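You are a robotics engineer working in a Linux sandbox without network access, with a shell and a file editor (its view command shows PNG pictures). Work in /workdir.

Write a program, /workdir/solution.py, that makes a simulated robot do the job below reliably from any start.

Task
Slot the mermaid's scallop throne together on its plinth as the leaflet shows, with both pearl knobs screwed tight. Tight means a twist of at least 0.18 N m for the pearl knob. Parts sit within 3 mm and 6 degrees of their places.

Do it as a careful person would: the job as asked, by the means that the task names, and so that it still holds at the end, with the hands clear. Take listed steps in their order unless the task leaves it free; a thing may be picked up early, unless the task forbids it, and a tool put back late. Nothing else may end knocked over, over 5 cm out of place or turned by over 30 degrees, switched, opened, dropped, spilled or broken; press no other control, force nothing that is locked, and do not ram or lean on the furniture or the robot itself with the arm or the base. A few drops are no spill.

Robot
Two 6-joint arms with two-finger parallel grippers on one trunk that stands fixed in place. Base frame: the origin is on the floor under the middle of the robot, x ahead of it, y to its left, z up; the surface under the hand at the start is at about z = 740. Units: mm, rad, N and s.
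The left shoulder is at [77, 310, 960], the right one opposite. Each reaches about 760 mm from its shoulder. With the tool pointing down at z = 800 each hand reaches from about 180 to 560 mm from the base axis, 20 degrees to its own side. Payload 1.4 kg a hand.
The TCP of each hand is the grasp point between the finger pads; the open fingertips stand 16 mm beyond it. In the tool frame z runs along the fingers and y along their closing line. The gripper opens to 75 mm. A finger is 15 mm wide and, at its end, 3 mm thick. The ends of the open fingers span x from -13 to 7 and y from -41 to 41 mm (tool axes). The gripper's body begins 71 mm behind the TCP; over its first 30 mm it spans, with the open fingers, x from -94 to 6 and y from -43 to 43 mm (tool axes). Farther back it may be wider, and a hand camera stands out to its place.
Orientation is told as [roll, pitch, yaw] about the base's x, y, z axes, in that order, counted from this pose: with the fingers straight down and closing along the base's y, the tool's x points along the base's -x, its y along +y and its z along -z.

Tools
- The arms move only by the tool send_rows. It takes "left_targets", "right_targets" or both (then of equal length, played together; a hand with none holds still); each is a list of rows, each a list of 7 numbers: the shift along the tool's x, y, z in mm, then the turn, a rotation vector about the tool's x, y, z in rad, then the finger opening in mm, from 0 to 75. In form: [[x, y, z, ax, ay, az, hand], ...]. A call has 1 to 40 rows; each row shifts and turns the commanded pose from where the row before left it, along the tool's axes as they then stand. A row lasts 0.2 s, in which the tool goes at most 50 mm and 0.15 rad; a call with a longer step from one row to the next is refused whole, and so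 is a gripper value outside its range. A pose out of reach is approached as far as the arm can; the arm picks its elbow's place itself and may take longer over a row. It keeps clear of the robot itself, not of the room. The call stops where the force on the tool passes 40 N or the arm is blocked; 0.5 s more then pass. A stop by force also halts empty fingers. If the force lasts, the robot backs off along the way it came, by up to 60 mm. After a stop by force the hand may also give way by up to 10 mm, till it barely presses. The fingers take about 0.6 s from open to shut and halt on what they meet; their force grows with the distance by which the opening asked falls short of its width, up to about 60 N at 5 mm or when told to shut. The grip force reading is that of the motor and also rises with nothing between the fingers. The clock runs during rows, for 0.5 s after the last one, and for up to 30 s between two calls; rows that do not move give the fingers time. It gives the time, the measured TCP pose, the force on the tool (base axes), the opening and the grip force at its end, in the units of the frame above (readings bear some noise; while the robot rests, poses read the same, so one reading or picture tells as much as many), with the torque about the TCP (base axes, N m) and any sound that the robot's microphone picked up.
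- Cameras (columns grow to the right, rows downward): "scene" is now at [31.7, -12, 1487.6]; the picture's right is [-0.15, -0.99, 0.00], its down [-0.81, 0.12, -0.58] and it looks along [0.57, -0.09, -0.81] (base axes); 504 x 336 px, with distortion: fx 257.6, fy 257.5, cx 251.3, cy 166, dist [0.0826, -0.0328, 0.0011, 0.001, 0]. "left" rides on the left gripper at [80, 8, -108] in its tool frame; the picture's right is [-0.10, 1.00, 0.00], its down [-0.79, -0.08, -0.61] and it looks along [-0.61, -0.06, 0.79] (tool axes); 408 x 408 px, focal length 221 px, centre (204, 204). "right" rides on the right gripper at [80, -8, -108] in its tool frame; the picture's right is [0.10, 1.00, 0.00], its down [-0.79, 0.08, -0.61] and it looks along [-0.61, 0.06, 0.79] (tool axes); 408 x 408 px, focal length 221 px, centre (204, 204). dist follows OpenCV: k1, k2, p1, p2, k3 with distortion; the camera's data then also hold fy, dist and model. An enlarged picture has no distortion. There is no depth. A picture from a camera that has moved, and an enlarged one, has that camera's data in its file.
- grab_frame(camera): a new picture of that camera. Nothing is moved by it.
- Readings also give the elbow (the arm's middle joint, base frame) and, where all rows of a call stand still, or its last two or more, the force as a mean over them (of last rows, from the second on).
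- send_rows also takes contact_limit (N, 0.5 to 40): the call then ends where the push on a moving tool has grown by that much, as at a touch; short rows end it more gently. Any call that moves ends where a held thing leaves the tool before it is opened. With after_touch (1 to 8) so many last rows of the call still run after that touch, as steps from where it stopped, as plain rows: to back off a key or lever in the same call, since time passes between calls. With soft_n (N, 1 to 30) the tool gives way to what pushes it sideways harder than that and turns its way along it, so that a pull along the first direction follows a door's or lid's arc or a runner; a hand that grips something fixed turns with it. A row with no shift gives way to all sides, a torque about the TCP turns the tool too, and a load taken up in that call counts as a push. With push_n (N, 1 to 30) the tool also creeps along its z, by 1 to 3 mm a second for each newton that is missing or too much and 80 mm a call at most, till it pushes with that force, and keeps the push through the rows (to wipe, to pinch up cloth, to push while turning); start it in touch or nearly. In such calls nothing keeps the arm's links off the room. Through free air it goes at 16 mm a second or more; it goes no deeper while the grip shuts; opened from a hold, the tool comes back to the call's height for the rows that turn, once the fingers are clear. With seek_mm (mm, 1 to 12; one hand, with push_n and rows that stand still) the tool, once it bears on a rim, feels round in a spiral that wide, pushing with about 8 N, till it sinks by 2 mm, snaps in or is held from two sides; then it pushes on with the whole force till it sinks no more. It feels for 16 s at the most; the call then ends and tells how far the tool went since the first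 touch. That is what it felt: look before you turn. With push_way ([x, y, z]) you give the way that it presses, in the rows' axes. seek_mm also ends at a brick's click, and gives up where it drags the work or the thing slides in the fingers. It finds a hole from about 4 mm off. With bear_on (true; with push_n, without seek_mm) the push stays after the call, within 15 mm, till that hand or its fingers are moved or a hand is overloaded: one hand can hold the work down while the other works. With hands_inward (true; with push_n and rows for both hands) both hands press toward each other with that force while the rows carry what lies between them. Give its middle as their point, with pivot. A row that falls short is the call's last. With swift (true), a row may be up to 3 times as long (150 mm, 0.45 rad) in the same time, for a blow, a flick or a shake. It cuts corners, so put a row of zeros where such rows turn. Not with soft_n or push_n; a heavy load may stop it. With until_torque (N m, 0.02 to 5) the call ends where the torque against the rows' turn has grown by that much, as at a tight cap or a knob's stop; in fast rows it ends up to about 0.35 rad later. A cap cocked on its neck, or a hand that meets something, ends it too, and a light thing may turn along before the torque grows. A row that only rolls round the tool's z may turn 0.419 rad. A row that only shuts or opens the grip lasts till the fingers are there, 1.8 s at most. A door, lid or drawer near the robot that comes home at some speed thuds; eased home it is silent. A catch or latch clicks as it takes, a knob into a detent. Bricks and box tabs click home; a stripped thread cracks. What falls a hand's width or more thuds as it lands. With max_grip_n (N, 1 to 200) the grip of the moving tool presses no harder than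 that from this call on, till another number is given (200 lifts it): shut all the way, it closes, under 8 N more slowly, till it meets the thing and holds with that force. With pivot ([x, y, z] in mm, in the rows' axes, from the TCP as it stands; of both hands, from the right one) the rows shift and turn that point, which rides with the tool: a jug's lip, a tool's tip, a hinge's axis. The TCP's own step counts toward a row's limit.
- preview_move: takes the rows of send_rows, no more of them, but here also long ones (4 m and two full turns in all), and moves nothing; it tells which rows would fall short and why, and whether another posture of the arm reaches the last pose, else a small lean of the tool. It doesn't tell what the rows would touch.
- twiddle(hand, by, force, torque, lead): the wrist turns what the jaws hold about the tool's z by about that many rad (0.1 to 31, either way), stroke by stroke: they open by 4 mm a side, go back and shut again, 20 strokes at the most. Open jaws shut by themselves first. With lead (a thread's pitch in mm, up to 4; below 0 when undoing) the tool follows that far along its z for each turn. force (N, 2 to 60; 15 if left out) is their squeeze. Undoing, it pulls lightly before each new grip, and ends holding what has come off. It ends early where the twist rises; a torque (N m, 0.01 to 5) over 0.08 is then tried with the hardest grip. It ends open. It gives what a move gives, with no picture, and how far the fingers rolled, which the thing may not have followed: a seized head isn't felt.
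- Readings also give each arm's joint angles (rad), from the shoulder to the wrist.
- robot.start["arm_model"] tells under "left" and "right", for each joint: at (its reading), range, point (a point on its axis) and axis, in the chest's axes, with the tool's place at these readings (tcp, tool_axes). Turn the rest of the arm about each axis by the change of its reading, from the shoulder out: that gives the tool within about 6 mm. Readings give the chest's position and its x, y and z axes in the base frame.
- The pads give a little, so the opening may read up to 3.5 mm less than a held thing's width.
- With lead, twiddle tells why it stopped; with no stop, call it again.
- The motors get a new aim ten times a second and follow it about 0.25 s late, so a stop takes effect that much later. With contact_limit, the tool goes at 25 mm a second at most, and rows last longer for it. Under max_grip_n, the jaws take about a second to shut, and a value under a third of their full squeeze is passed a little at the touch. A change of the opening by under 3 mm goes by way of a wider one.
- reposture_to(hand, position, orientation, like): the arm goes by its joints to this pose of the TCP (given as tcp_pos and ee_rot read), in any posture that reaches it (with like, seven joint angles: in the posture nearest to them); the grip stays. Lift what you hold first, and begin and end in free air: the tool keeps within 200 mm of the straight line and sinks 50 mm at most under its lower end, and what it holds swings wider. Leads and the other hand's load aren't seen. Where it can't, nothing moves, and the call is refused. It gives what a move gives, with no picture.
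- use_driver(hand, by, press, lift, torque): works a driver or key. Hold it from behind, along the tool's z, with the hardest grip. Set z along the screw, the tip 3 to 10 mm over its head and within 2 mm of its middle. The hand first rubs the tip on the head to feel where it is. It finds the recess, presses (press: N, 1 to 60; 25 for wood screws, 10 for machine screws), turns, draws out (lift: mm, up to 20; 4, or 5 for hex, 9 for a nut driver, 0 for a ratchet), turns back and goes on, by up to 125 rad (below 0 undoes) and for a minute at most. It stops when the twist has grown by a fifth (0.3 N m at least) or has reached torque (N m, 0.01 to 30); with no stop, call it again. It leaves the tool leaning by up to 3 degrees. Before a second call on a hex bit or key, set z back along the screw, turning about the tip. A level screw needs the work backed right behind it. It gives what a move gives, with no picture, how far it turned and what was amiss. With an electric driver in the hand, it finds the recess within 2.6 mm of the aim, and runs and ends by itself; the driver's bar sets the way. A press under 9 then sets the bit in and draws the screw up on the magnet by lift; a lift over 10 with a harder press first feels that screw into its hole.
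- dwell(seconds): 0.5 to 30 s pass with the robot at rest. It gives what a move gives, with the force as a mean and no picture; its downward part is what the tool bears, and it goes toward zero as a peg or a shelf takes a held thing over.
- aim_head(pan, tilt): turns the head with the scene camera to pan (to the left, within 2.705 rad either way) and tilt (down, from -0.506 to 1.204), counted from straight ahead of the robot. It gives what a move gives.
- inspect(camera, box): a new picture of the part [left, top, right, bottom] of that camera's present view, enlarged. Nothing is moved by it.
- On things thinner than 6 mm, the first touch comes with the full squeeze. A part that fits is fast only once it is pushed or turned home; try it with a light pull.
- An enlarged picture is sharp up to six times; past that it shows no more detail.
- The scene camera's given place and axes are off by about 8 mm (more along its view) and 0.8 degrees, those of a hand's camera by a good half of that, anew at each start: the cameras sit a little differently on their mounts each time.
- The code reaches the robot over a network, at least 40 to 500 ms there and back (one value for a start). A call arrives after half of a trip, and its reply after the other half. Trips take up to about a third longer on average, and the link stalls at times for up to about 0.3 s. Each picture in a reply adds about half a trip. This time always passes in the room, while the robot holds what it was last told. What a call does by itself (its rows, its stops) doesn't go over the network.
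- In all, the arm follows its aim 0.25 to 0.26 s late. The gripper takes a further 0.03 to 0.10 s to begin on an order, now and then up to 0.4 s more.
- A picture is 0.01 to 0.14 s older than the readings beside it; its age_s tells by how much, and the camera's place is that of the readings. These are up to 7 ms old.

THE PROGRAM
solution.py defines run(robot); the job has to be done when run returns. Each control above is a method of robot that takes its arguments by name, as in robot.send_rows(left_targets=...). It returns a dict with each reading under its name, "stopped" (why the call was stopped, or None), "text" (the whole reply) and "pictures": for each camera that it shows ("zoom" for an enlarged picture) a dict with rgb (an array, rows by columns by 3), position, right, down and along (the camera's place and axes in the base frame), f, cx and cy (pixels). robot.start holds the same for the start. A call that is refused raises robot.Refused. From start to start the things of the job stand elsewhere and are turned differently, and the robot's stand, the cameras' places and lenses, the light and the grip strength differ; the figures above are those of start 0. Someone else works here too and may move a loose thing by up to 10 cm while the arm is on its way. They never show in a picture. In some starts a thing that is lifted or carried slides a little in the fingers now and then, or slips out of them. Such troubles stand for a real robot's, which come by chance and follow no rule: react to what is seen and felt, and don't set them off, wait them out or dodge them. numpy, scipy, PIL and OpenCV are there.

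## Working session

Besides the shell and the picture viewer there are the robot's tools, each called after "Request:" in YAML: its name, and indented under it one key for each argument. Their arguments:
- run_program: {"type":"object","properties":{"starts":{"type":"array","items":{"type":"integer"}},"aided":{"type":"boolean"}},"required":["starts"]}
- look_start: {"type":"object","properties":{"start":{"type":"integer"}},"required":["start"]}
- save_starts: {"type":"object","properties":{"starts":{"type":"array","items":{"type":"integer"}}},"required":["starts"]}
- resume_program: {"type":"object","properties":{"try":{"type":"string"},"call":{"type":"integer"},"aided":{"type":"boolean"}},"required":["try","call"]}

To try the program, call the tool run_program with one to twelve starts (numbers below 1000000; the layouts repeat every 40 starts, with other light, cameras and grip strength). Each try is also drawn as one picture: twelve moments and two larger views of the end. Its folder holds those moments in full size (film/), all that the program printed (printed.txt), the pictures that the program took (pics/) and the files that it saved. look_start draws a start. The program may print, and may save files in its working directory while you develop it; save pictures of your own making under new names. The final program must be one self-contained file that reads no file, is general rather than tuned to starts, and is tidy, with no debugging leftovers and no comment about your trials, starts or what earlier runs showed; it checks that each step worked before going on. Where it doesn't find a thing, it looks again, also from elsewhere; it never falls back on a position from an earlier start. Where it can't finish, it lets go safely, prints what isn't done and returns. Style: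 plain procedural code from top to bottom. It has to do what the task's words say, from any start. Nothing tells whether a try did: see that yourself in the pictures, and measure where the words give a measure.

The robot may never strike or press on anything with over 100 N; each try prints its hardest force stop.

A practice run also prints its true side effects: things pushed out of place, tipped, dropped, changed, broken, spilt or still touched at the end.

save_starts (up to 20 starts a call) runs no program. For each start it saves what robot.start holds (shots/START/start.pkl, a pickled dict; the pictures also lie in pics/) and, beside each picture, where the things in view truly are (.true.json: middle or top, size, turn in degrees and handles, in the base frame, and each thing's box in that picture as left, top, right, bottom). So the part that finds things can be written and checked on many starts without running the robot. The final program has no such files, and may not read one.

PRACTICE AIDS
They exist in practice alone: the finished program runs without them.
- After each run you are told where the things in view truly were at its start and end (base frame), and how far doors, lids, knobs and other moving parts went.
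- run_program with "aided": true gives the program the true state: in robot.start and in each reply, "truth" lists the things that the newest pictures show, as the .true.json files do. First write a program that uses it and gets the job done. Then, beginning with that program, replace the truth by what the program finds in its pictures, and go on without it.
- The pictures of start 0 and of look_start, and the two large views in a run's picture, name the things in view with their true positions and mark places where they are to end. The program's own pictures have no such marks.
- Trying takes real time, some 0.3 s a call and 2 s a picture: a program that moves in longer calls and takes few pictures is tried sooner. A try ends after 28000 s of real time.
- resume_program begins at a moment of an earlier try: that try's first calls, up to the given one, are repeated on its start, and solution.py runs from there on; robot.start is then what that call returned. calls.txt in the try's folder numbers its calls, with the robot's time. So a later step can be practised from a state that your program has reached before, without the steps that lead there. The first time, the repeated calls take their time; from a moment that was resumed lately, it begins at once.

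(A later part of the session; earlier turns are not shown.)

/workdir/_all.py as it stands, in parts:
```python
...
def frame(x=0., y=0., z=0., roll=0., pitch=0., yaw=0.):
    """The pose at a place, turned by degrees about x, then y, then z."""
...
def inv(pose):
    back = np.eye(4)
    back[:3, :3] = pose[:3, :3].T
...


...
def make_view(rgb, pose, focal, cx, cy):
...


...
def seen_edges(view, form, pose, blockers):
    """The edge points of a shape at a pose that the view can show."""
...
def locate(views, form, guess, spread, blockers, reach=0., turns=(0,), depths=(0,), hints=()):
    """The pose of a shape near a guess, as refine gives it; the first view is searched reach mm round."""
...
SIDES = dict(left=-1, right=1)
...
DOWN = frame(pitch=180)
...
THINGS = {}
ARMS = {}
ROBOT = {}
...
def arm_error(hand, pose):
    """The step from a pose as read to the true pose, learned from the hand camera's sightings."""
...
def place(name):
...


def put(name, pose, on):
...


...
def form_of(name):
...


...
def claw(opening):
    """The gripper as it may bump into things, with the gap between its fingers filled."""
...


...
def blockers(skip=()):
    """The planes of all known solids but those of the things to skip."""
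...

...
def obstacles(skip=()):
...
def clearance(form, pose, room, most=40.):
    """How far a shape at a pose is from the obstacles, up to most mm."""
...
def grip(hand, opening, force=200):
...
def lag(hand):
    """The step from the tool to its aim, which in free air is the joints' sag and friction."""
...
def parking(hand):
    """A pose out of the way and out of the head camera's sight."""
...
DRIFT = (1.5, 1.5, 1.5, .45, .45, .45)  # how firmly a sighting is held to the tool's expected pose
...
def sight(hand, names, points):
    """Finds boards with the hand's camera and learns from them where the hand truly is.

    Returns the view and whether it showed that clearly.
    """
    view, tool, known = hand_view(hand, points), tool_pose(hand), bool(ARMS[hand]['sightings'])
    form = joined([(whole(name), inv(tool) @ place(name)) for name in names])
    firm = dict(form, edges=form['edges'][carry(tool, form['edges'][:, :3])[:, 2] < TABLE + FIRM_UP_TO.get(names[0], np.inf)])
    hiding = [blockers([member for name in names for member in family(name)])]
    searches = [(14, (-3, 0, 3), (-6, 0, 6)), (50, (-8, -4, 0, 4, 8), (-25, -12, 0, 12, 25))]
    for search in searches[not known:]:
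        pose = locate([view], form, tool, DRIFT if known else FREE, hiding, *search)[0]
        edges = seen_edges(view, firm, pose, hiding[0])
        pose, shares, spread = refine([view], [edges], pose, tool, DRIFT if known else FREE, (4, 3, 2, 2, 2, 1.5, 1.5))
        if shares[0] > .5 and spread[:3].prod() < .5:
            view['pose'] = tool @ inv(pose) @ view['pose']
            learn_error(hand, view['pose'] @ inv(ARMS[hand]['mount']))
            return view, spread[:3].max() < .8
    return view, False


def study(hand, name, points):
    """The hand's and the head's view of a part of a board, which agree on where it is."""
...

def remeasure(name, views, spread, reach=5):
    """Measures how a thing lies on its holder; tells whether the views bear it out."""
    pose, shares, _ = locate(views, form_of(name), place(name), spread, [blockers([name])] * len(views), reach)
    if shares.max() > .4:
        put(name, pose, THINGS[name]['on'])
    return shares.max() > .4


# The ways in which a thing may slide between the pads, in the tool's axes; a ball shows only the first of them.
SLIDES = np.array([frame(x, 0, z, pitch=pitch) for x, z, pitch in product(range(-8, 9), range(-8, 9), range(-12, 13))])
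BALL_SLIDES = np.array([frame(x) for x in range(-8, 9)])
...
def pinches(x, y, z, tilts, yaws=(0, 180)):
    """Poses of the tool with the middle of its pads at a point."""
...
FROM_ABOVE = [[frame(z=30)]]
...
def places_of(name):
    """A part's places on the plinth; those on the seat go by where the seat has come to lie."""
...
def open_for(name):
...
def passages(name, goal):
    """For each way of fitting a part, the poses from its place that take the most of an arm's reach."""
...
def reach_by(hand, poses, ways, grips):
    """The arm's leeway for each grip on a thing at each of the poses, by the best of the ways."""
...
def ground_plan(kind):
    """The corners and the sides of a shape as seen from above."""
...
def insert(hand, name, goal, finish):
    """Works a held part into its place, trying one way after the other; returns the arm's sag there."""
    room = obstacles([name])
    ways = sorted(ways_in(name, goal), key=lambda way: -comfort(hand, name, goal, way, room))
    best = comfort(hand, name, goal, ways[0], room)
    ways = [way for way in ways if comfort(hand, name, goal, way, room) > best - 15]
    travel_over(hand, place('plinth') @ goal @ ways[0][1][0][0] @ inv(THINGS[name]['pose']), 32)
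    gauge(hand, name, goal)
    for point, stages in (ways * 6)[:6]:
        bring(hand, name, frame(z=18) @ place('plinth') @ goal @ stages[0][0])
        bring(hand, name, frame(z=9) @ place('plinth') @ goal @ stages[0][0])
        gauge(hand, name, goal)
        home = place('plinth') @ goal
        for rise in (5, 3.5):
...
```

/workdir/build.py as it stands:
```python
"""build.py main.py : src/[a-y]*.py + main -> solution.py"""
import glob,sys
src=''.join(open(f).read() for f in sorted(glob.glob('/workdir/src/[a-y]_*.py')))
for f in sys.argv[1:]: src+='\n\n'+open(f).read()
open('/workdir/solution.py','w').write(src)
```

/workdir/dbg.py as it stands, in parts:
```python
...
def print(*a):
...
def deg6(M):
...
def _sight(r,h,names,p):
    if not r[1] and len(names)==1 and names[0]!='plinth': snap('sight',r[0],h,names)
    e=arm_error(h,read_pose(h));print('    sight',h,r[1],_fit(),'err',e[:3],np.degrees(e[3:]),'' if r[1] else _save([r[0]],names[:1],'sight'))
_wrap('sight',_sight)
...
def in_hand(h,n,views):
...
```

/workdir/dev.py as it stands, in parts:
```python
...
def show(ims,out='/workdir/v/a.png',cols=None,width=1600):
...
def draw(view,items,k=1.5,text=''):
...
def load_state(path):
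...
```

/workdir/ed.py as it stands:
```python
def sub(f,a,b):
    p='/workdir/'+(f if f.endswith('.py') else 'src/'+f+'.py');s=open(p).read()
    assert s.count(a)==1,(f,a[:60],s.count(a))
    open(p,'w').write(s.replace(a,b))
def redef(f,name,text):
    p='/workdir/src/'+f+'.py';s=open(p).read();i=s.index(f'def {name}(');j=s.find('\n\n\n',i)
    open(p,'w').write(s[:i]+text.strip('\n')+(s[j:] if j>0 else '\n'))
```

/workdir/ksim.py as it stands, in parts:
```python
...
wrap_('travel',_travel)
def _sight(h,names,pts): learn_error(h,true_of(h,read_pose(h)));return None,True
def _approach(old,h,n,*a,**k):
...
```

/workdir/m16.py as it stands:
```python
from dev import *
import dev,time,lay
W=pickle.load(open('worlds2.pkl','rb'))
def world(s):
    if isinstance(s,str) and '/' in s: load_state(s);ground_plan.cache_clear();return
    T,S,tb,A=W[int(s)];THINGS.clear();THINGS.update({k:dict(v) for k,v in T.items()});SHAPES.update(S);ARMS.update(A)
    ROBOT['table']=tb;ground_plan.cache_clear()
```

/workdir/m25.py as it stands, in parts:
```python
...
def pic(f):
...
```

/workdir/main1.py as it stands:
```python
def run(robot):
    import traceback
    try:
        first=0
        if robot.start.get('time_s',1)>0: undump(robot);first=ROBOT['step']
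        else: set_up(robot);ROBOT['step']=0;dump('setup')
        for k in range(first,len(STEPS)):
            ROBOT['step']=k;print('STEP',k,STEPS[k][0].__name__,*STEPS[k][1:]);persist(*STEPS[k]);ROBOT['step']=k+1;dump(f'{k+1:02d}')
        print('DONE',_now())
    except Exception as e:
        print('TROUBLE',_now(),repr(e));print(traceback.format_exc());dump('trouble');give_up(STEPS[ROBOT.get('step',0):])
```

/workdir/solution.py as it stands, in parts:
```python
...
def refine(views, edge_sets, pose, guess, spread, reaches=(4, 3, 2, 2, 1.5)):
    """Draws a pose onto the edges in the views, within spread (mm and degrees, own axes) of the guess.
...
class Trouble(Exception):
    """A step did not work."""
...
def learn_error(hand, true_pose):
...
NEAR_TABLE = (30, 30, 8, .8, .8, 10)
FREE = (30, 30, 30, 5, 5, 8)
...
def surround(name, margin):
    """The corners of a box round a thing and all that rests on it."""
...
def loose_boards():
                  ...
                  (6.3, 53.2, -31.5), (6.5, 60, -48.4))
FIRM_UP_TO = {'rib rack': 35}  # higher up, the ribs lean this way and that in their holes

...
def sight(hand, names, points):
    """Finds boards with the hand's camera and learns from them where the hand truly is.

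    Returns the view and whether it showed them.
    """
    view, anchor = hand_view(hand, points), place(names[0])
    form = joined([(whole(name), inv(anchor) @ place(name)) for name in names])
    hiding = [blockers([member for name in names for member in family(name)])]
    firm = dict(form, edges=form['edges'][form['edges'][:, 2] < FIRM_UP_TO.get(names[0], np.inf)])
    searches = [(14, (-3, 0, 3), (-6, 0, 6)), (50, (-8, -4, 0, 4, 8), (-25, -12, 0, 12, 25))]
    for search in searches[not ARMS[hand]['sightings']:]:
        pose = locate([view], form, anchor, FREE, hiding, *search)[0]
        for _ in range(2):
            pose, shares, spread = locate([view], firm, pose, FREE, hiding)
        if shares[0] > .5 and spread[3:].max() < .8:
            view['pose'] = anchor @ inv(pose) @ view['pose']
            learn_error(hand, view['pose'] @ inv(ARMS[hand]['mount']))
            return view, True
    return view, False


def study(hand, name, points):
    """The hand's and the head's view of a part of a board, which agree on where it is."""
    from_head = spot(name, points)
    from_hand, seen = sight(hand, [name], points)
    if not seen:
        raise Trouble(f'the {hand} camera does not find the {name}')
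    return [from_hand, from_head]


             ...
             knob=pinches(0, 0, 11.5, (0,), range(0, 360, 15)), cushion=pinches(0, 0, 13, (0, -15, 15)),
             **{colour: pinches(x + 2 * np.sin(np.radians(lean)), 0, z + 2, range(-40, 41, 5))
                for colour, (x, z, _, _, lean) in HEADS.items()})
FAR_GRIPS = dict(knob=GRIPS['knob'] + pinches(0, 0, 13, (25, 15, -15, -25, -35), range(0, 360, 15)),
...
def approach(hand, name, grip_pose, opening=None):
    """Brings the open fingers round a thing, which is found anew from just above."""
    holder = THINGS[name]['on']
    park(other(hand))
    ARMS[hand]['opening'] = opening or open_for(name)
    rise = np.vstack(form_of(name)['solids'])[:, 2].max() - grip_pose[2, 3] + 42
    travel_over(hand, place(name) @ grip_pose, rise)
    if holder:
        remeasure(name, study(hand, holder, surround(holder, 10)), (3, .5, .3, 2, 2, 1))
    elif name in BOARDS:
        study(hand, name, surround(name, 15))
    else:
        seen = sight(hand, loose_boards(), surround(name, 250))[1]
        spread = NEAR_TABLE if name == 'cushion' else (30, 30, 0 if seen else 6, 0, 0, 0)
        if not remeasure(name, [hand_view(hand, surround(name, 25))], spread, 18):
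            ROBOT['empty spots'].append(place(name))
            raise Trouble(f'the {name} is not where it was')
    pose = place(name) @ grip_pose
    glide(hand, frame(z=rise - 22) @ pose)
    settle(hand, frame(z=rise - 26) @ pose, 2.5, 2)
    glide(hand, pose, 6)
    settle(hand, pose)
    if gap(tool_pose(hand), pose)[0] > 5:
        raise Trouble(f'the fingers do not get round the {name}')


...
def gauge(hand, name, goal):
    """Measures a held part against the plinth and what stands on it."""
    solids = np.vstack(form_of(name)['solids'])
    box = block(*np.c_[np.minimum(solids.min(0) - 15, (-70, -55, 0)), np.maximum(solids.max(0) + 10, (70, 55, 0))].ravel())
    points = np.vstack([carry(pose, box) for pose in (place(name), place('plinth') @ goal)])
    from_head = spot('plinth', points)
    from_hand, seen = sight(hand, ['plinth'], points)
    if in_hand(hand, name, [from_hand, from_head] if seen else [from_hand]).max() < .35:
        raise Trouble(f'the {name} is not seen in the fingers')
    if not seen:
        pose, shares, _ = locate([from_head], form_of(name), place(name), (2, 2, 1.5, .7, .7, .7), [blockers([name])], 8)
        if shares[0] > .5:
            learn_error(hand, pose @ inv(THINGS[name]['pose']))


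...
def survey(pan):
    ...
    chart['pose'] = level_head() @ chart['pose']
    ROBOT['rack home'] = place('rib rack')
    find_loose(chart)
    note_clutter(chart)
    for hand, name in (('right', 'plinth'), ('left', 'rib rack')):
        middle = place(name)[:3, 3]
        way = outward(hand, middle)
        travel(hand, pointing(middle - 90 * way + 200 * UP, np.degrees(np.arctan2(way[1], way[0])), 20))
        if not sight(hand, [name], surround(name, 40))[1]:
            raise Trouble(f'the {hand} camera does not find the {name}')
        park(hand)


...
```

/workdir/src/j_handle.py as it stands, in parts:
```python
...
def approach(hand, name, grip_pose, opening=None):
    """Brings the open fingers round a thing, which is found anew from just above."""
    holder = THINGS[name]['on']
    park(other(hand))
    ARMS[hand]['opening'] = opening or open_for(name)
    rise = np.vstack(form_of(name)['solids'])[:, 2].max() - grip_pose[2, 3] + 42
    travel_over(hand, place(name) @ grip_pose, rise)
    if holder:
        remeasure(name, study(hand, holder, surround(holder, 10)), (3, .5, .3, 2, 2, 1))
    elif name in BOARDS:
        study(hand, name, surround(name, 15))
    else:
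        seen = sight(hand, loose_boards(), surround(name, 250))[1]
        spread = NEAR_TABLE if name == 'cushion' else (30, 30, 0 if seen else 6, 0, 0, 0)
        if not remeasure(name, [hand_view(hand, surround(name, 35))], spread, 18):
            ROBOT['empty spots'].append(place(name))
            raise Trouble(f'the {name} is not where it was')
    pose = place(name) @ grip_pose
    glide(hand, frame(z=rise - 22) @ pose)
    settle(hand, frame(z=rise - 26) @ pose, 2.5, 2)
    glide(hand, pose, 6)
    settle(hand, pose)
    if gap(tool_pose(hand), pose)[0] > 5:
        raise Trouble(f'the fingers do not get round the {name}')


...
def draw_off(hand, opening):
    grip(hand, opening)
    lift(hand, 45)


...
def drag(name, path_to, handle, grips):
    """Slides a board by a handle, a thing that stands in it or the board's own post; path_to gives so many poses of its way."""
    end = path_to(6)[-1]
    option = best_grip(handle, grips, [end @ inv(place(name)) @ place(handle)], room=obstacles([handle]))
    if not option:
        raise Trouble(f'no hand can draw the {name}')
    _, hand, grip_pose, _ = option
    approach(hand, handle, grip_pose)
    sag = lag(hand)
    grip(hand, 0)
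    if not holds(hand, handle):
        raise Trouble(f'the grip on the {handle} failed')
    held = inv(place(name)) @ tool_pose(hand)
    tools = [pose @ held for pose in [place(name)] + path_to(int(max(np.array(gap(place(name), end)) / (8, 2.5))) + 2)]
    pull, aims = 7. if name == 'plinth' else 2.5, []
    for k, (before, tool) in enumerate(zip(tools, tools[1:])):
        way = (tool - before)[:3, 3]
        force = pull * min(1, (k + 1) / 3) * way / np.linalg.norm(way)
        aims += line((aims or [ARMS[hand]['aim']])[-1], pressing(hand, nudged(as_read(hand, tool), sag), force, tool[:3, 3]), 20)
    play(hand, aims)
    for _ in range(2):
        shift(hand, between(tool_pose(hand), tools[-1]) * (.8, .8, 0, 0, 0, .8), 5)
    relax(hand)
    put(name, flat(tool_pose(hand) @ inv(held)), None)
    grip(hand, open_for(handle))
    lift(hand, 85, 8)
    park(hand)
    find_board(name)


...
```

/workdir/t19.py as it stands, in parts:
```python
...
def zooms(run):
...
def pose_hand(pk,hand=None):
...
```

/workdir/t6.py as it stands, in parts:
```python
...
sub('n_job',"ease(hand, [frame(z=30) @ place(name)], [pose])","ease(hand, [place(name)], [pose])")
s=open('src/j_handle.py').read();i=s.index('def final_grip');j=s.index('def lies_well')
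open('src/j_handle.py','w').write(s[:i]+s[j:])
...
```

```bash
cd /workdir && sed -n 766,850p runs/036_start48/log.txt | cut -c1-170 | grep -v "FAIL\|spot"; ls runs/036_start48/*.pkl | grep trouble; cat > t25.py <<'EOF'
from m16 import *
name='pink 1'
for st in ('21','trouble803','trouble850'):
    load_state(f'runs/036_start48/state_{st}.pkl');ground_plan.cache_clear()
    print(st,'plinth',deg6(place('plinth')),'rack',deg6(place('rib rack')),'home',deg6(ROBOT['rack home']),deg6(THINGS[name]['pose']))
    rack=place('rib rack') if st!='21' else frame(475.7,52.7,740,yaw=-146)
    grips=pinches(0,0,95.2,range(-50,51,5))
    for hand in SIDES:
        near=reach_by(hand,[rack@THINGS[name]['pose']],FROM_ABOVE,grips)[0]
        far=np.max([reach_by(hand,[place('plinth')@g],passages(name,g),grips)[0] for g in places_of(name)],0)
        print(hand,arm_error(hand,rack@THINGS[name]['pose']@grips[0])[:3]);print(near[::2].round(),near[1::2].round(),far[::2].round(),far[1::2].round(),sep='\n')
EOF
python3 t25.py | head -50
```

```text
== state 21 [1402s #786] real 2569
STEP 21 fit pink 1
DRAG [1402s #786] rib rack from [417.6  75.2] -130 to [475.7  52.7] -146
    travel [1419s #787] right [ 1.1 -4.1  1.1  0.1 -0.4  0.2]
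    travel [1426s #788] left [ 0.5 -3.7  0.1 -0.2 -0.5 -0.6]
    sight left True share [92] sd [0.1 0.1 0.2 0.4 0.2 0.1] err [ -9.4 -13.5  -1.7] [-3.  -2.3 -1.7] 
    remeasure pink 1 True share [27 88]  [ 0.5 -0.4 -0.1  1.1 -4.5  0.5] o81
   at grip [1433s #794] [0.5 0.1 0.7 0.1 0.2 0.2]
    travel [1450s #802] left [ 1.6  3.8  1.4 -0.2 -0.1  0.2]
   dragged [1450s #803] [466.8  57.1] -145 o82
Trouble: no hand can fit the pink 1
LOOK [1450s #803]
== state trouble803 [1450s #803] real 2634
    travel [1458s #809] left [ 2.5  1.8 -2.   0.6  0.  -0.1]
    sight left True share [82] sd [0.2 0.4 0.4 0.2 0.1 0.1] err [ -9.5 -13.    0.4] [-2.9 -3.  -2.1] 
    travel [1462s #811] left [ 3.3  2.9  2.1 -0.2  0.3 -0.3]
DRAG [1462s #811] rib rack from [466.8  57.2] -145 to [472.4  59.1] -138
    travel [1482s #812] left [ 0.7 -3.6  1.2 -0.1 -0.3 -0.5]
    sight left True share [91] sd [0.1 0.1 0.2 0.4 0.2 0.1] err [-11.5 -12.1   0.6] [-2.7 -2.7 -1.9] 
    remeasure pink 1 True share [66 50]  [-0.6 -0.2 -0.1  2.5 -0.   0.1] o83
   >> 820 send_rows stopped in row 4 (left hand): the arm was blocked (hand on something outside); the commanded pose is now the measured one ['stops so far: 1', 'stopped
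   >> 821 send_rows None ['stops so far: 1']
Trouble: the fingers do not get round the pink 1
LOOK [1494s #821]
== state trouble821 [1494s #821] real 2700
   >> 822 send_rows None ['stops so far: 1']
   >> 823 send_rows None ['stops so far: 1']
   >> 824 send_rows None ['stops so far: 1']
   >> 825 send_rows None ['stops so far: 1']
    travel [1507s #825] left [-3.3  2.4 -2.1 -0.  -0.3  0.3]
   >> 826 send_rows None ['stops so far: 1']
   >> 830 send_rows None ['stops so far: 1']
    travel [1512s #830] left [-1.8  0.7 -7.4  0.6 -0.4  0.2]
    sight left True share [73] sd [0.2 0.4 0.4 0.1 0.1 0.1] err [ -9.  -13.8   0.6] [-2.9 -2.9 -2.1] 
   >> 832 send_rows None ['stops so far: 1']
    travel [1516s #832] left [-1.7  0.4 -1.2  0.1  0.  -0.1]
DRAG [1516s #832] rib rack from [466.2  56.3] -145 to [472.8  59.6] -138
   >> 833 send_rows None ['stops so far: 1']
    travel [1535s #833] left [ 6.3  0.9 -9.3 -0.6  0.3 -0.6]
    sight left True share [88] sd [0.1 0.1 0.4 0.5 0.3 0.1] err [-12.3 -13.3   1.3] [-2.2 -2.4 -1.9] 
    remeasure pink 1 True share [61 78]  [-1.7  2.3 -0.  -2.2  2.9 -0.3] o84
   >> 836 send_rows None ['stops so far: 1']
   >> 837 send_rows None ['stops so far: 1']
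   >> 838 send_rows None ['stops so far: 1']
   >> 839 send_rows None ['stops so far: 1']
   >> 840 send_rows None ['stops so far: 1']
   >> 841 send_rows None ['stops so far: 1']
   at grip [1544s #841] [-1.5 -0.2  2.1  0.   0.1  0.1]
   >> 842 send_rows None ['stops so far: 1']
   >> 843 send_rows None ['stops so far: 1']
   >> 844 send_rows None ['stops so far: 1']
   >> 845 send_rows None ['stops so far: 1']
   >> 846 send_rows None ['stops so far: 1']
   >> 847 send_rows None ['stops so far: 1']
   >> 848 send_rows None ['stops so far: 1']
   >> 849 send_rows None ['stops so far: 1']
    travel [1560s #849] left [-3.8  1.1 -2.3 -0.  -0.6  0.3]
   dragged [1560s #850] [469.4  60.8] -143 o85
Trouble: no hand can fit the pink 1
LOOK [1560s #850]
== state trouble850 [1560s #850] real 2799
   >> 851 send_rows None ['stops so far: 1']
   >> 852 send_rows None ['stops so far: 1']
   >> 856 send_rows None ['stops so far: 1']
    travel [1568s #856] left [-2.   0.6 -5.2  0.5 -0.3  0.2]
    sight left True share [82] sd [0.2 0.4 0.4 0.2 0.1 0.1] err [ -9.7 -12.7  -0.2] [-3.  -3.  -2.2] 
   >> 858 send_rows None ['stops so far: 1']
    travel [1573s #858] left [-3.7  0.6 -0.6  0.2 -0.  -0.2]
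Trouble: no hand can fit the pink 1
LOOK [1573s #858]
== state trouble858 [1573s #858] real 2831
   >> 859 send_rows None ['stops so far: 1']
   >> 860 send_rows None ['stops so far: 1']
   >> 864 send_rows None ['stops so far: 1']
    travel [1593s #864] left [-1.7 -0.  -6.8  0.6 -0.7  0.1]
    sight left True share [81] sd [0.2 0.4 0.4 0.2 0.1 0.1] err [ -9.9 -12.6  -0.1] [-3.1 -3.  -2.2] 
   >> 866 send_rows None ['stops so far: 1']
    travel [1597s #866] left [-3.2  1.2 -1.4  0.1 -0.3 -0.2]
Trouble: no hand can fit the pink 1
TROUBLE [1597s #866] Trouble('the attempts are used up')
runs/036_start48/state_trouble.pkl
runs/036_start48/state_trouble803.pkl
runs/036_start48/state_trouble821.pkl
runs/036_start48/state_trouble850.pkl
runs/036_start48/state_trouble858.pkl
21 plinth [ 351.81 -206.09  740.      0.      0.    -90.  ] rack [ 417.6    75.24  740.     -0.     -0.   -129.6 ] home [ 506.11   70.27  740.     -0.     -0.   -116.86] [-75.   21.   22.3   0.    0.    0. ]
left [ -7.17 -11.58  -3.02]
[-136. -126. -115. -105.  -94.  -83.  -73.  -62.  -51.  -40.  -30.  -19.  -13.   -2.   10.   13.   14.   15.   15.   15.   13.]
[  32.   22.   12.    1.   -9.  -20.  -30.  -41.  -51.  -61.  -72.  -82.  -92. -101. -111. -120. -129. -137. -145. -153. -161.]
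[  12.   -6.  -25.  -43.  -62.  -79.  -97. -114. -129. -112.  -95.  -77.  -59.  -52.  -49.  -49.  -50.  -51.  -53.  -56.  -59.]
[  15.   -4.  -23.  -41.  -59.  -77.  -95. -112. -129. -114.  -97.  -79.  -61.  -51.  -49.  -49.  -49.  -50.  -52.  -55.  -58.]
right [-9.14 -3.69 -5.1 ]
[-267. -253. -237. -220. -203. -184. -165. -145. -124. -118. -118. -118. -118. -118. -118. -119. -119. -119. -120. -120. -121.]
[  47.   27.    5.  -16.  -38.  -60.  -82. -104. -125. -145. -165. -185. -203. -221. -237. -253. -267. -281. -293. -304. -314.]
[33. 34. 35. 34. 34. 32. 30. 28. 26. 23. 23. 26. 29. 32. 34. 36. 37. 38. 38. 38. 37.]
[32. 33. 34. 34. 33. 32. 30. 28. 25. 23. 23. 26. 30. 32. 34. 36. 38. 39. 39. 39. 38.]
trouble803 plinth [ 351.81 -206.09  740.      0.      0.    -90.  ] rack [ 466.79   57.1   740.     -0.     -0.   -144.84] home [ 506.11   70.27  740.     -0.     -0.   -116.86] [-74.55  20.64  22.24   1.09  -4.51   0.46]
left [ -7.26 -10.41  -3.54]
[-134. -124. -114. -104.  -93.  -83.  -72.  -61.  -50.  -40.  -29.  -21.  -16.   -3.   11.   13.   15.   16.   17.   17.   17.]
[  32.   22.   12.    1.   -9.  -19.  -29.  -40.  -50.  -60.  -70.  -80.  -90.  -99. -108. -117. -126. -135. -142. -150. -157.]
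[  12.   -7.  -25.  -44.  -62.  -80.  -97. -114. -129. -112.  -95.  -77.  -59.  -52.  -49.  -49.  -50.  -51.  -53.  -56.  -59.]
[  15.   -4.  -23.  -41.  -60.  -78.  -95. -112. -129. -114.  -97.  -79.  -62.  -51.  -49.  -49.  -49.  -50.  -52.  -55.  -58.]
right [-9.63 -3.72 -5.56]
[-285. -272. -257. -241. -224. -207. -188. -169. -149. -128. -119. -119. -119. -119. -120. -120. -120. -121. -121. -122. -122.]
[  23.    2.  -20.  -42.  -64.  -86. -107. -129. -149. -169. -189. -207. -225. -241. -257. -272. -285. -298. -309. -319. -328.]
[33. 34. 35. 34. 34. 32. 30. 28. 26. 23. 23. 26. 29. 32. 34. 36. 37. 38. 38. 38. 37.]
[32. 33. 34. 34. 33. 32. 30. 28. 25. 23. 23. 26. 30. 32. 34. 36. 38. 39. 39. 39. 38.]
trouble850 plinth [ 351.49 -205.91  740.     -0.      0.    -89.99] rack [ 469.36   60.83  740.     -0.     -0.   -142.94] home [ 506.11   70.27  740.     -0.     -0.   -116.86] [-76.89  22.77  22.1    1.31  -1.61   0.37]
left [-8.89 -9.39 -3.71]
[-124. -114. -104.  -94.  -83.  -73.  -63.  -52.  -42.  -32.  -22.  -18.  -14.    7.   16.   18.   19.   20.   21.   21.   21.]
[  35.   26.   16.    7.   -3.  -12.  -22.  -32.  -42.  -52.  -61.  -71.  -80.  -90.  -99. -108. -116. -125. -133. -140. -148.]
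[  12.   -7.  -25.  -44.  -62.  -80.  -97. -115. -129. -112.  -95.  -77.  -60.  -52.  -49.  -49.  -50.  -51.  -53.  -56.  -59.]
[  14.   -4.  -23.  -41.  -60.  -78.  -95. -113. -129. -114.  -97.  -80.  -62.  -51.  -49.  -49.  -49.  -50.  -52.  -55.  -58.]
right [-9.49 -3.66 -5.34]
[-278. -264. -249. -233. -215. -197. -178. -158. -138. -122. -122. -122. -123. -123. -123. -124. -124. -124. -123. -123. -122.]
[  34.   13.   -8.  -30.  -52.  -74.  -96. -117. -138. -158. -178. -197. -216. -233. -249. -264. -279. -292. -304. -314. -324.]
[33. 34. 35. 35. 34. 32. 31. 28. 26. 23. 23. 26. 29. 32. 34. 36. 37. 38. 38. 38. 37.]
[32. 33. 34. 34. 33. 32. 30. 28. 26. 23. 23. 27. 30. 32. 34. 36. 38. 39. 39. 39. 38.]
```

```bash
cd /workdir && python3 - <<'EOF'
from ed import *
redef('h_sight','remeasure','''
def remeasure(name, views, spread, reach=5):
    """Measures how a thing lies on its holder; tells whether the views bear it out."""
    leans = product((-3.5, 0, 3.5), (-4, 0, 4)) if THINGS[name]['on'] == 'rib rack' else ()
    pose, shares, _ = locate(views, form_of(name), place(name), spread, [blockers([name])] * len(views), reach,
                             hints=[place(name) @ frame(roll=roll, pitch=pitch) for roll, pitch in leans])
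    if shares.max() > .4:
        put(name, pose, THINGS[name]['on'])
    return shares.max() > .4
''')
sub('j_handle','''    ARMS[hand]['opening'] = opening or open_for(name)
''','''    room = obstacles([name])
    roomy = [wide for wide in (32, 26) if wide > open_for(name) and clearance(claw(wide), place(name) @ grip_pose, room) > 10]
    ARMS[hand]['opening'] = opening or [*roomy, open_for(name)][0]
''')
sub('j_handle',"grip(hand, open_for(handle))","grip(hand, opening)")
sub('j_handle',"""    approach(hand, handle, grip_pose)
    sag = lag(hand)
""","""    approach(hand, handle, grip_pose)
    sag, opening = lag(hand), ARMS[hand]['opening']
""")
EOF
cat > t26.py <<'EOF'
from t19 import *
run='036_start48';Z=zooms(run);ims=[]
for st,c in (('21',789),('trouble803',813),('trouble821',834)):
    load_state(f'runs/{run}/state_{st}.pkl');ARMS['left']['opening']=20;ROBOT['reply']['left_gripper_width']=20
    ARMS['right']['aim']=parking('right');M=parking('right');r=ROBOT['reply'];r['right_tcp_pos']=M[:3,3];r['right_ee_rot']=Rotation.from_matrix((M@inv(DOWN))[:3,:3]).as_euler('xyz')
    pose_hand(pic(Z[c+1]),'left');hp=pic(Z[c]);dev.head_view=lambda *a:make_view(hp['rgb'],ROBOT['head'],hp['f'],hp['cx'],hp['cy'])
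    try: views=study('left','rib rack',None)
    except Trouble as e: print(e,LAST[0][1:]);continue
    print(LAST[0][1:]);n='pink 1';print(deg6(THINGS[n]['pose']))
    _l=dev.locate
    def ll(*a,**k):
        r=_l(*a,**k);print('  share',r[1]);return r
    dev.locate=ll;remeasure(n,views,(3,.5,.3,2,2,1));dev.locate=_l;print(deg6(THINGS[n]['pose']))
    ims+=[draw(v,[(seen_edges(v,form_of(n),place(n),blockers([n])),place(n))],1.6 if i==0 else 1.3) for i,v in enumerate(views)]
show(ims,cols=4,width=2000)
EOF
python3 t26.py | head -30
```

```text
(array([0.9]), array([0.34, 0.72, 0.38, 0.24, 0.14, 0.1 ]))
[-75.   21.   22.3   0.    0.    0. ]
  share [0.81 0.96]
[-74.92  20.58  22.33   3.62  -0.13   0.16]
(array([0.92]), array([0.3 , 0.67, 0.36, 0.24, 0.14, 0.1 ]))
[-74.55  20.64  22.24   1.09  -4.51   0.46]
  share [0.68 0.82]
[-73.73  20.15  22.36   3.42  -0.77  -0.21]
the left camera does not find the rib rack (array([0.87]), array([0.59, 0.84, 0.52, 0.25, 0.23, 0.15]))
```

View /workdir/v/a.png

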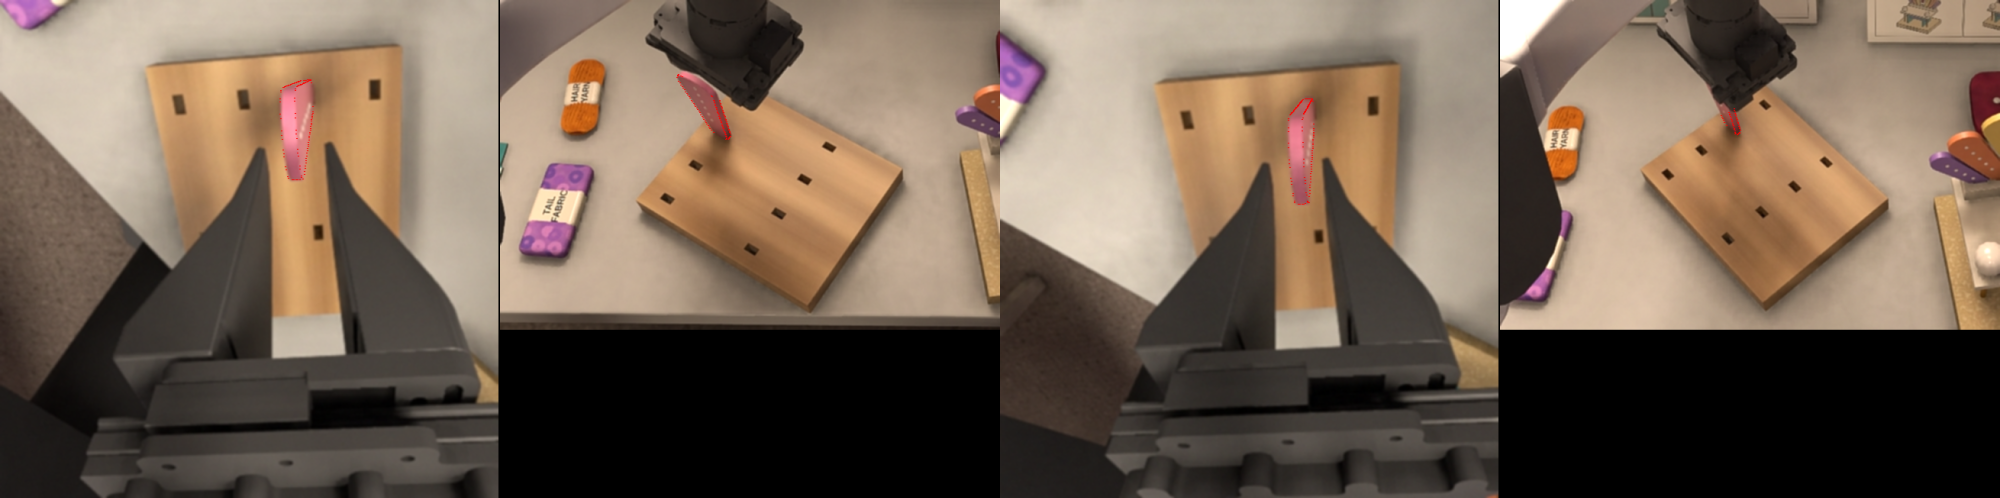

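```bash
cd /workdir && python3 - <<'EOF'
from ed import *
sub('h_sight','''        pose = locate([view], form, tool, DRIFT if known else FREE, hiding, *search)[0]
        edges = seen_edges(view, firm, pose, hiding[0])
        pose, shares, spread = refine([view], [edges], pose, tool, DRIFT if known else FREE, (4, 3, 2, 2, 2, 1.5, 1.5))
        if shares[0] > .5 and spread[:3].prod() < .5:
            view['pose'] = tool @ inv(pose) @ view['pose']
            learn_error(hand, view['pose'] @ inv(ARMS[hand]['mount']))
            return view, spread[:3].max() < .8
''','''        found = locate([view], form, tool, DRIFT if known else FREE, hiding, *search)[0]
        for part in (firm, form):
            edges = seen_edges(view, part, found, hiding[0])
            pose, shares, spread = refine([view], [edges], found, tool, DRIFT if known else FREE, (4, 3, 2, 2, 2, 1.5, 1.5))
            if shares[0] > .5 and spread[:3].prod() < .6:
                view['pose'] = tool @ inv(pose) @ view['pose']
                learn_error(hand, view['pose'] @ inv(ARMS[hand]['mount']))
                return view, spread[:3].max()
''')
sub('h_sight','    return view, False','    return view, np.inf')
sub('h_sight','Returns the view and whether it showed that clearly.','Returns the view and by how many mm the hand\'s place is still in doubt.')
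sub('h_sight','''    from_hand, seen = sight(hand, [name], points)
    if not seen:''','''    from_hand, doubt = sight(hand, [name], points)
    if doubt > 2:''')
sub('j_handle','''        seen = sight(hand, loose_boards(), surround(name, 250))[1]
        spread = NEAR_TABLE if name == 'cushion' else (30, 30, 0 if seen else 6, 0, 0, 0)''','''        doubt = sight(hand, loose_boards(), surround(name, 250))[1]
        spread = NEAR_TABLE if name == 'cushion' else (30, 30, 0 if doubt < CLEAR else 6, 0, 0, 0)''')
sub('k_fit','''    from_hand, seen = sight(hand, ['plinth'], points)
    if in_hand(hand, name, [from_hand, from_head] if seen else [from_hand]).max() < .35:
        raise Trouble(f'the {name} is not seen in the fingers')
    if not seen:''','''    from_hand, doubt = sight(hand, ['plinth'], points)
    if in_hand(hand, name, [from_hand, from_head] if doubt < CLEAR else [from_hand]).max() < .35:
        raise Trouble(f'the {name} is not seen in the fingers')
    if doubt >= CLEAR:''')
sub('k_fit','''        from_hand, seen = sight(hand, ['plinth'], points)
        views = [from_hand] * seen + views''','''        from_hand, doubt = sight(hand, ['plinth'], points)
        views = [from_hand] + views if doubt < CLEAR else views''')
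sub('l_start','''        if not sight(hand, [name], surround(name, 40))[1]:''','''        if sight(hand, [name], surround(name, 40))[1] > 2:''')
sub('h_sight','''FIRM_UP_TO =''','''CLEAR = .9  # mm of doubt in a good sighting
FIRM_UP_TO =''')
sub('i_plan','''0, z + 2, range(-40, 41, 5))
                for colour''','''0, z + 2, range(-50, 51, 5))
                for colour''')
sub('ksim.py','return None,True','return None,.2')
sub('dbg.py','''    if not r[1] and len''','''    r=r[0],r[1]<CLEAR,round(r[1],2)
    if not r[1] and len''')
sub('dbg.py',"print('    sight',h,r[1],","print('    sight',h,r[1],r[2],")
EOF
cat k1.txt k2.txt | cut -c1-160; python3 build.py dbg.py main1.py; python3 -c "import ast;ast.parse(open('solution.py').read())"
```

```text
== 0 OK plinth [408.   0.] -76 drags 3 sim 1002 real 139
     [0] Trouble: (pushed knob 2 to [388.  51.]) 
     [22] Trouble: (pushed cushion to [ 493. -184.]) 
== 2 FAILED at 9 fit ('knob 2',) plinth [426. -61.] -3 drags 6 sim 555 real 72
     [0] Trouble: (pushed knob 2 to [397.   2.]) 
     [9] Trouble: no hand can fit the knob 2 
== 1 OK plinth [373.  -4.] -76 drags 3 sim 995 real 168
     [0] Trouble: (pushed knob 1 to [399. 103.]) 
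     [9] Trouble: (pushed knob 2 to [ 291. -220.]) 
```

Request:
run_program:
  starts: [46,48,57,40]

```text
start 46: the program ran to its end; ended at 1495 s after 807 calls; force stops 0; side effects: none; picture: runs/037_start46/film.png
truly, at the start (base frame, mm): throne plinth middle [431.0, -124.0, 789.0], turned -114.0 degrees; teal side panel middle [377.0, -450.0, 783.0], turned -103.0 degrees; blue cross rail middle [296.0, -430.0, 763.0], turned -103.0 degrees; teal side panel middle [418.0, -459.0, 783.0], turned -103.0 degrees; blue cross rail middle [337.0, -440.0, 763.0], turned -103.0 degrees; throne seat middle [400.0, -300.0, 751.0], turned -9.0 degrees; pink shell rib middle [509.0, 255.0, 808.0], turned -99.0 degrees; yellow shell rib middle [532.0, 131.0, 803.0], turned -99.0 degrees; yellow shell rib middle [408.0, 151.0, 803.0], turned -99.0 degrees; orange shell rib middle [464.0, 240.0, 792.0], turned -99.0 degrees; orange shell rib middle [547.0, 227.0, 792.0], turned -99.0 degrees; purple shell rib middle [491.0, 138.0, 780.0], turned -99.0 degrees; purple shell rib middle [424.0, 250.0, 780.0], turned -99.0 degrees; red velvet cushion middle [521.0, 18.0, 749.0], turned -7.0 degrees; pearl knob middle [327.0, 84.0, 752.0], turned 168.0 degrees; pearl knob middle [280.0, -42.0, 752.0], turned 30.0 degrees
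truly, at the end (base frame, mm): throne plinth middle [344.0, -104.0, 789.0], turned -88.0 degrees; teal side panel middle [342.0, -60.0, 785.0], turned 2.0 degrees; teal side panel middle [346.0, -149.0, 785.0], turned 2.0 degrees; throne seat middle [344.0, -105.0, 831.0], turned -88.0 degrees; pink shell rib middle [384.0, -103.0, 889.0], turned 91.0 degrees; yellow shell rib middle [386.0, -143.0, 884.0], turned -88.0 degrees; yellow shell rib middle [383.0, -64.0, 884.0], turned 92.0 degrees; orange shell rib middle [382.0, -40.0, 873.0], turned 92.0 degrees; orange shell rib middle [387.0, -167.0, 873.0], turned -88.0 degrees; purple shell rib middle [382.0, -22.0, 860.0], turned 92.0 degrees; purple shell rib middle [388.0, -185.0, 860.0], turned -88.0 degrees; red velvet cushion middle [337.0, -106.0, 836.0], turned 92.0 degrees; pearl knob middle [306.0, -38.0, 839.0], turned -154.0 degrees; pearl knob middle [311.0, -174.0, 839.0], turned 36.0 degrees; panel rack middle [357.0, -445.0, 748.0], turned -103.0 degrees; tail fabric middle [399.0, 394.0, 748.0], turned -13.0 degrees
Trouble: the knob 1 is not where it was
DONE [1492s #807]

start 48: the program ran to its end; ended at 1634 s after 916 calls; force stops 0; side effects: none; picture: runs/037_start48/film.png
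truly, at the start (base frame, mm): throne plinth middle [469.0, -224.0, 789.0], turned -84.0 degrees; teal side panel middle [415.0, -534.0, 783.0], turned -98.0 degrees; blue cross rail middle [332.0, -522.0, 763.0], turned -98.0 degrees; teal side panel middle [457.0, -540.0, 783.0], turned -98.0 degrees; blue cross rail middle [373.0, -528.0, 763.0], turned -98.0 degrees; throne seat middle [432.0, -393.0, 751.0], turned -8.0 degrees; pink shell rib middle [564.0, 134.0, 808.0], turned -117.0 degrees; yellow shell rib middle [549.0, 10.0, 803.0], turned -117.0 degrees; yellow shell rib middle [436.0, 67.0, 803.0], turned -117.0 degrees; orange shell rib middle [517.0, 134.0, 792.0], turned -117.0 degrees; orange shell rib middle [592.0, 96.0, 792.0], turned -117.0 degrees; purple shell rib middle [511.0, 29.0, 780.0], turned -117.0 degrees; purple shell rib middle [481.0, 156.0, 780.0], turned -117.0 degrees; red velvet cushion middle [557.0, -88.0, 749.0], turned -7.0 degrees; pearl knob middle [360.0, -115.0, 752.0], turned -145.0 degrees; pearl knob middle [310.0, -324.0, 752.0], turned -30.0 degrees
truly, at the end (base frame, mm): throne plinth middle [348.0, -175.0, 789.0], turned -88.0 degrees; teal side panel middle [346.0, -130.0, 785.0], turned 2.0 degrees; teal side panel middle [349.0, -220.0, 785.0], turned 2.0 degrees; throne seat middle [348.0, -175.0, 831.0], turned -88.0 degrees; pink shell rib middle [387.0, -175.0, 889.0], turned -87.0 degrees; yellow shell rib middle [390.0, -214.0, 884.0], turned -88.0 degrees; yellow shell rib middle [387.0, -134.0, 884.0], turned 92.0 degrees; orange shell rib middle [385.0, -110.0, 873.0], turned 92.0 degrees; orange shell rib middle [391.0, -238.0, 873.0], turned -88.0 degrees; purple shell rib middle [385.0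, -93.0, 860.0], turned 92.0 degrees; purple shell rib middle [391.0, -256.0, 860.0], turned -88.0 degrees; red velvet cushion middle [340.0, -175.0, 836.0], turned 92.0 degrees; pearl knob middle [310.0, -108.0, 839.0], turned 157.0 degrees; pearl knob middle [315.0, -244.0, 839.0], turned 98.0 degrees; teal mailer right front ear middle [434.0, 462.0, 741.0], turned to -0.0 degrees (shut 90.0, open 0.0); panel rack middle [393.0, -531.0, 748.0], turned -98.0 degrees
truly, parts that move: teal mailer right front ear turns from 90 (shut) to 0 (open) degrees: -0 at the start, -0 to -0 on the way, -0 at the end
Trouble: the pink 1 is not quite in its place
DONE [1632s #916]

start 57: the program ran to its end; ended at 1529 s after 907 calls; force stops 0; side effects: none; picture: runs/037_start57/film.png
truly, at the start (base frame, mm): throne plinth middle [367.0, -53.0, 789.0], turned -99.0 degrees; teal side panel middle [391.0, -393.0, 783.0], turned -114.0 degrees; blue cross rail middle [314.0, -359.0, 763.0], turned -114.0 degrees; teal side panel middle [430.0, -410.0, 783.0], turned -114.0 degrees; blue cross rail middle [353.0, -376.0, 763.0], turned -114.0 degrees; throne seat middle [279.0, -213.0, 751.0], turned -3.0 degrees; pink shell rib middle [439.0, 325.0, 808.0], turned -99.0 degrees; yellow shell rib middle [462.0, 202.0, 803.0], turned -99.0 degrees; yellow shell rib middle [337.0, 222.0, 803.0], turned -99.0 degrees; orange shell rib middle [394.0, 311.0, 792.0], turned -99.0 degrees; orange shell rib middle [477.0, 298.0, 792.0], turned -99.0 degrees; purple shell rib middle [420.0, 209.0, 780.0], turned -99.0 degrees; purple shell rib middle [353.0, 321.0, 780.0], turned -99.0 degrees; red velvet cushion middle [451.0, 89.0, 749.0],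 turned -7.0 degrees; pearl knob middle [236.0, 56.0, 752.0], turned 37.0 degrees; pearl knob middle [193.0, -111.0, 752.0], turned -22.0 degrees
truly, at the end (base frame, mm): throne plinth middle [331.0, -6.0, 789.0], turned -66.0 degrees; teal side panel middle [312.0, 35.0, 785.0], turned -155.0 degrees; teal side panel middle [349.0, -47.0, 785.0], turned 24.0 degrees; throne seat middle [331.0, -5.0, 831.0], turned -66.0 degrees; pink shell rib middle [370.0, 13.0, 889.0], turned 114.0 degrees; yellow shell rib middle [386.0, -24.0, 884.0], turned -66.0 degrees; yellow shell rib middle [353.0, 49.0, 884.0], turned 115.0 degrees; orange shell rib middle [342.0, 70.0, 873.0], turned 115.0 degrees; orange shell rib middle [396.0, -46.0, 873.0], turned -66.0 degrees; purple shell rib middle [333.0, 86.0, 860.0], turned 114.0 degrees; purple shell rib middle [401.0, -63.0, 860.0], turned -66.0 degrees; red velvet cushion middle [325.0, -7.0, 836.0], turned -66.0 degrees; pearl knob middle [271.0, 42.0, 839.0], turned -75.0 degrees; pearl knob middle [327.0, -82.0, 839.0], turned -175.0 degrees; tail fabric middle [328.0, 464.0, 748.0], turned -13.0 degrees; panel rack middle [372.0, -384.0, 748.0], turned -114.0 degrees
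Trouble: the knob 1 is not where it was
Trouble: the cushion is not quite in its place
DONE [1526s #907]

start 40: the program ran to its end; ended at 1704 s after 892 calls; force stops 0; side effects: none; picture: runs/037_start40/film.png
truly, at the start (base frame, mm): throne plinth middle [508.0, -123.0, 789.0], turned -102.0 degrees; teal side panel middle [441.0, -441.0, 783.0], turned -110.0 degrees; blue cross rail middle [362.0, -412.0, 763.0], turned -110.0 degrees; teal side panel middle [480.0, -456.0, 783.0], turned -110.0 degrees; blue cross rail middle [401.0, -427.0, 763.0], turned -110.0 degrees; throne seat middle [426.0, -270.0, 751.0], turned -26.0 degrees; pink shell rib middle [580.0, 255.0, 808.0], turned -99.0 degrees; yellow shell rib middle [603.0, 131.0, 803.0], turned -99.0 degrees; yellow shell rib middle [479.0, 151.0, 803.0], turned -99.0 degrees; orange shell rib middle [535.0, 240.0, 792.0], turned -99.0 degrees; orange shell rib middle [618.0, 227.0, 792.0], turned -99.0 degrees; purple shell rib middle [562.0, 138.0, 780.0], turned -99.0 degrees; purple shell rib middle [494.0, 250.0, 780.0], turned -99.0 degrees; red velvet cushion middle [592.0, 18.0, 749.0], turned -7.0 degrees; pearl knob middle [422.0, 21.0, 752.0], turned 107.0 degrees; pearl knob middle [319.0, -160.0, 752.0], turned 179.0 degrees
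truly, at the end (base frame, mm): throne plinth middle [389.0, 7.0, 789.0], turned -83.0 degrees; teal side panel middle [383.0, 52.0, 785.0], turned 7.0 degrees; teal side panel middle [395.0, -37.0, 785.0], turned 8.0 degrees; throne seat middle [390.0, 7.0, 831.0], turned -83.0 degrees; pink shell rib middle [430.0, 12.0, 889.0], turned 97.0 degrees; yellow shell rib middle [435.0, -27.0, 884.0], turned -83.0 degrees; yellow shell rib middle [424.0, 51.0, 884.0], turned 97.0 degrees; orange shell rib middle [421.0, 75.0, 873.0], turned 97.0 degrees; orange shell rib middle [438.0, -52.0, 873.0], turned -83.0 degrees; purple shell rib middle [419.0, 93.0, 860.0], turned 97.0 degrees; purple shell rib middle [440.0, -69.0, 860.0], turned -83.0 degrees; red velvet cushion middle [381.0, 7.0, 836.0], turned 98.0 degrees; pearl knob middle [346.0, 70.0, 839.0], turned -39.0 degrees; pearl knob middle [363.0, -65.0, 839.0], turned -92.0 degrees; panel rack middle [421.0, -434.0, 748.0], turned -110.0 degrees; tail fabric middle [469.0, 394.0, 748.0], turned -13.0 degrees
DONE [1701s #892]
```

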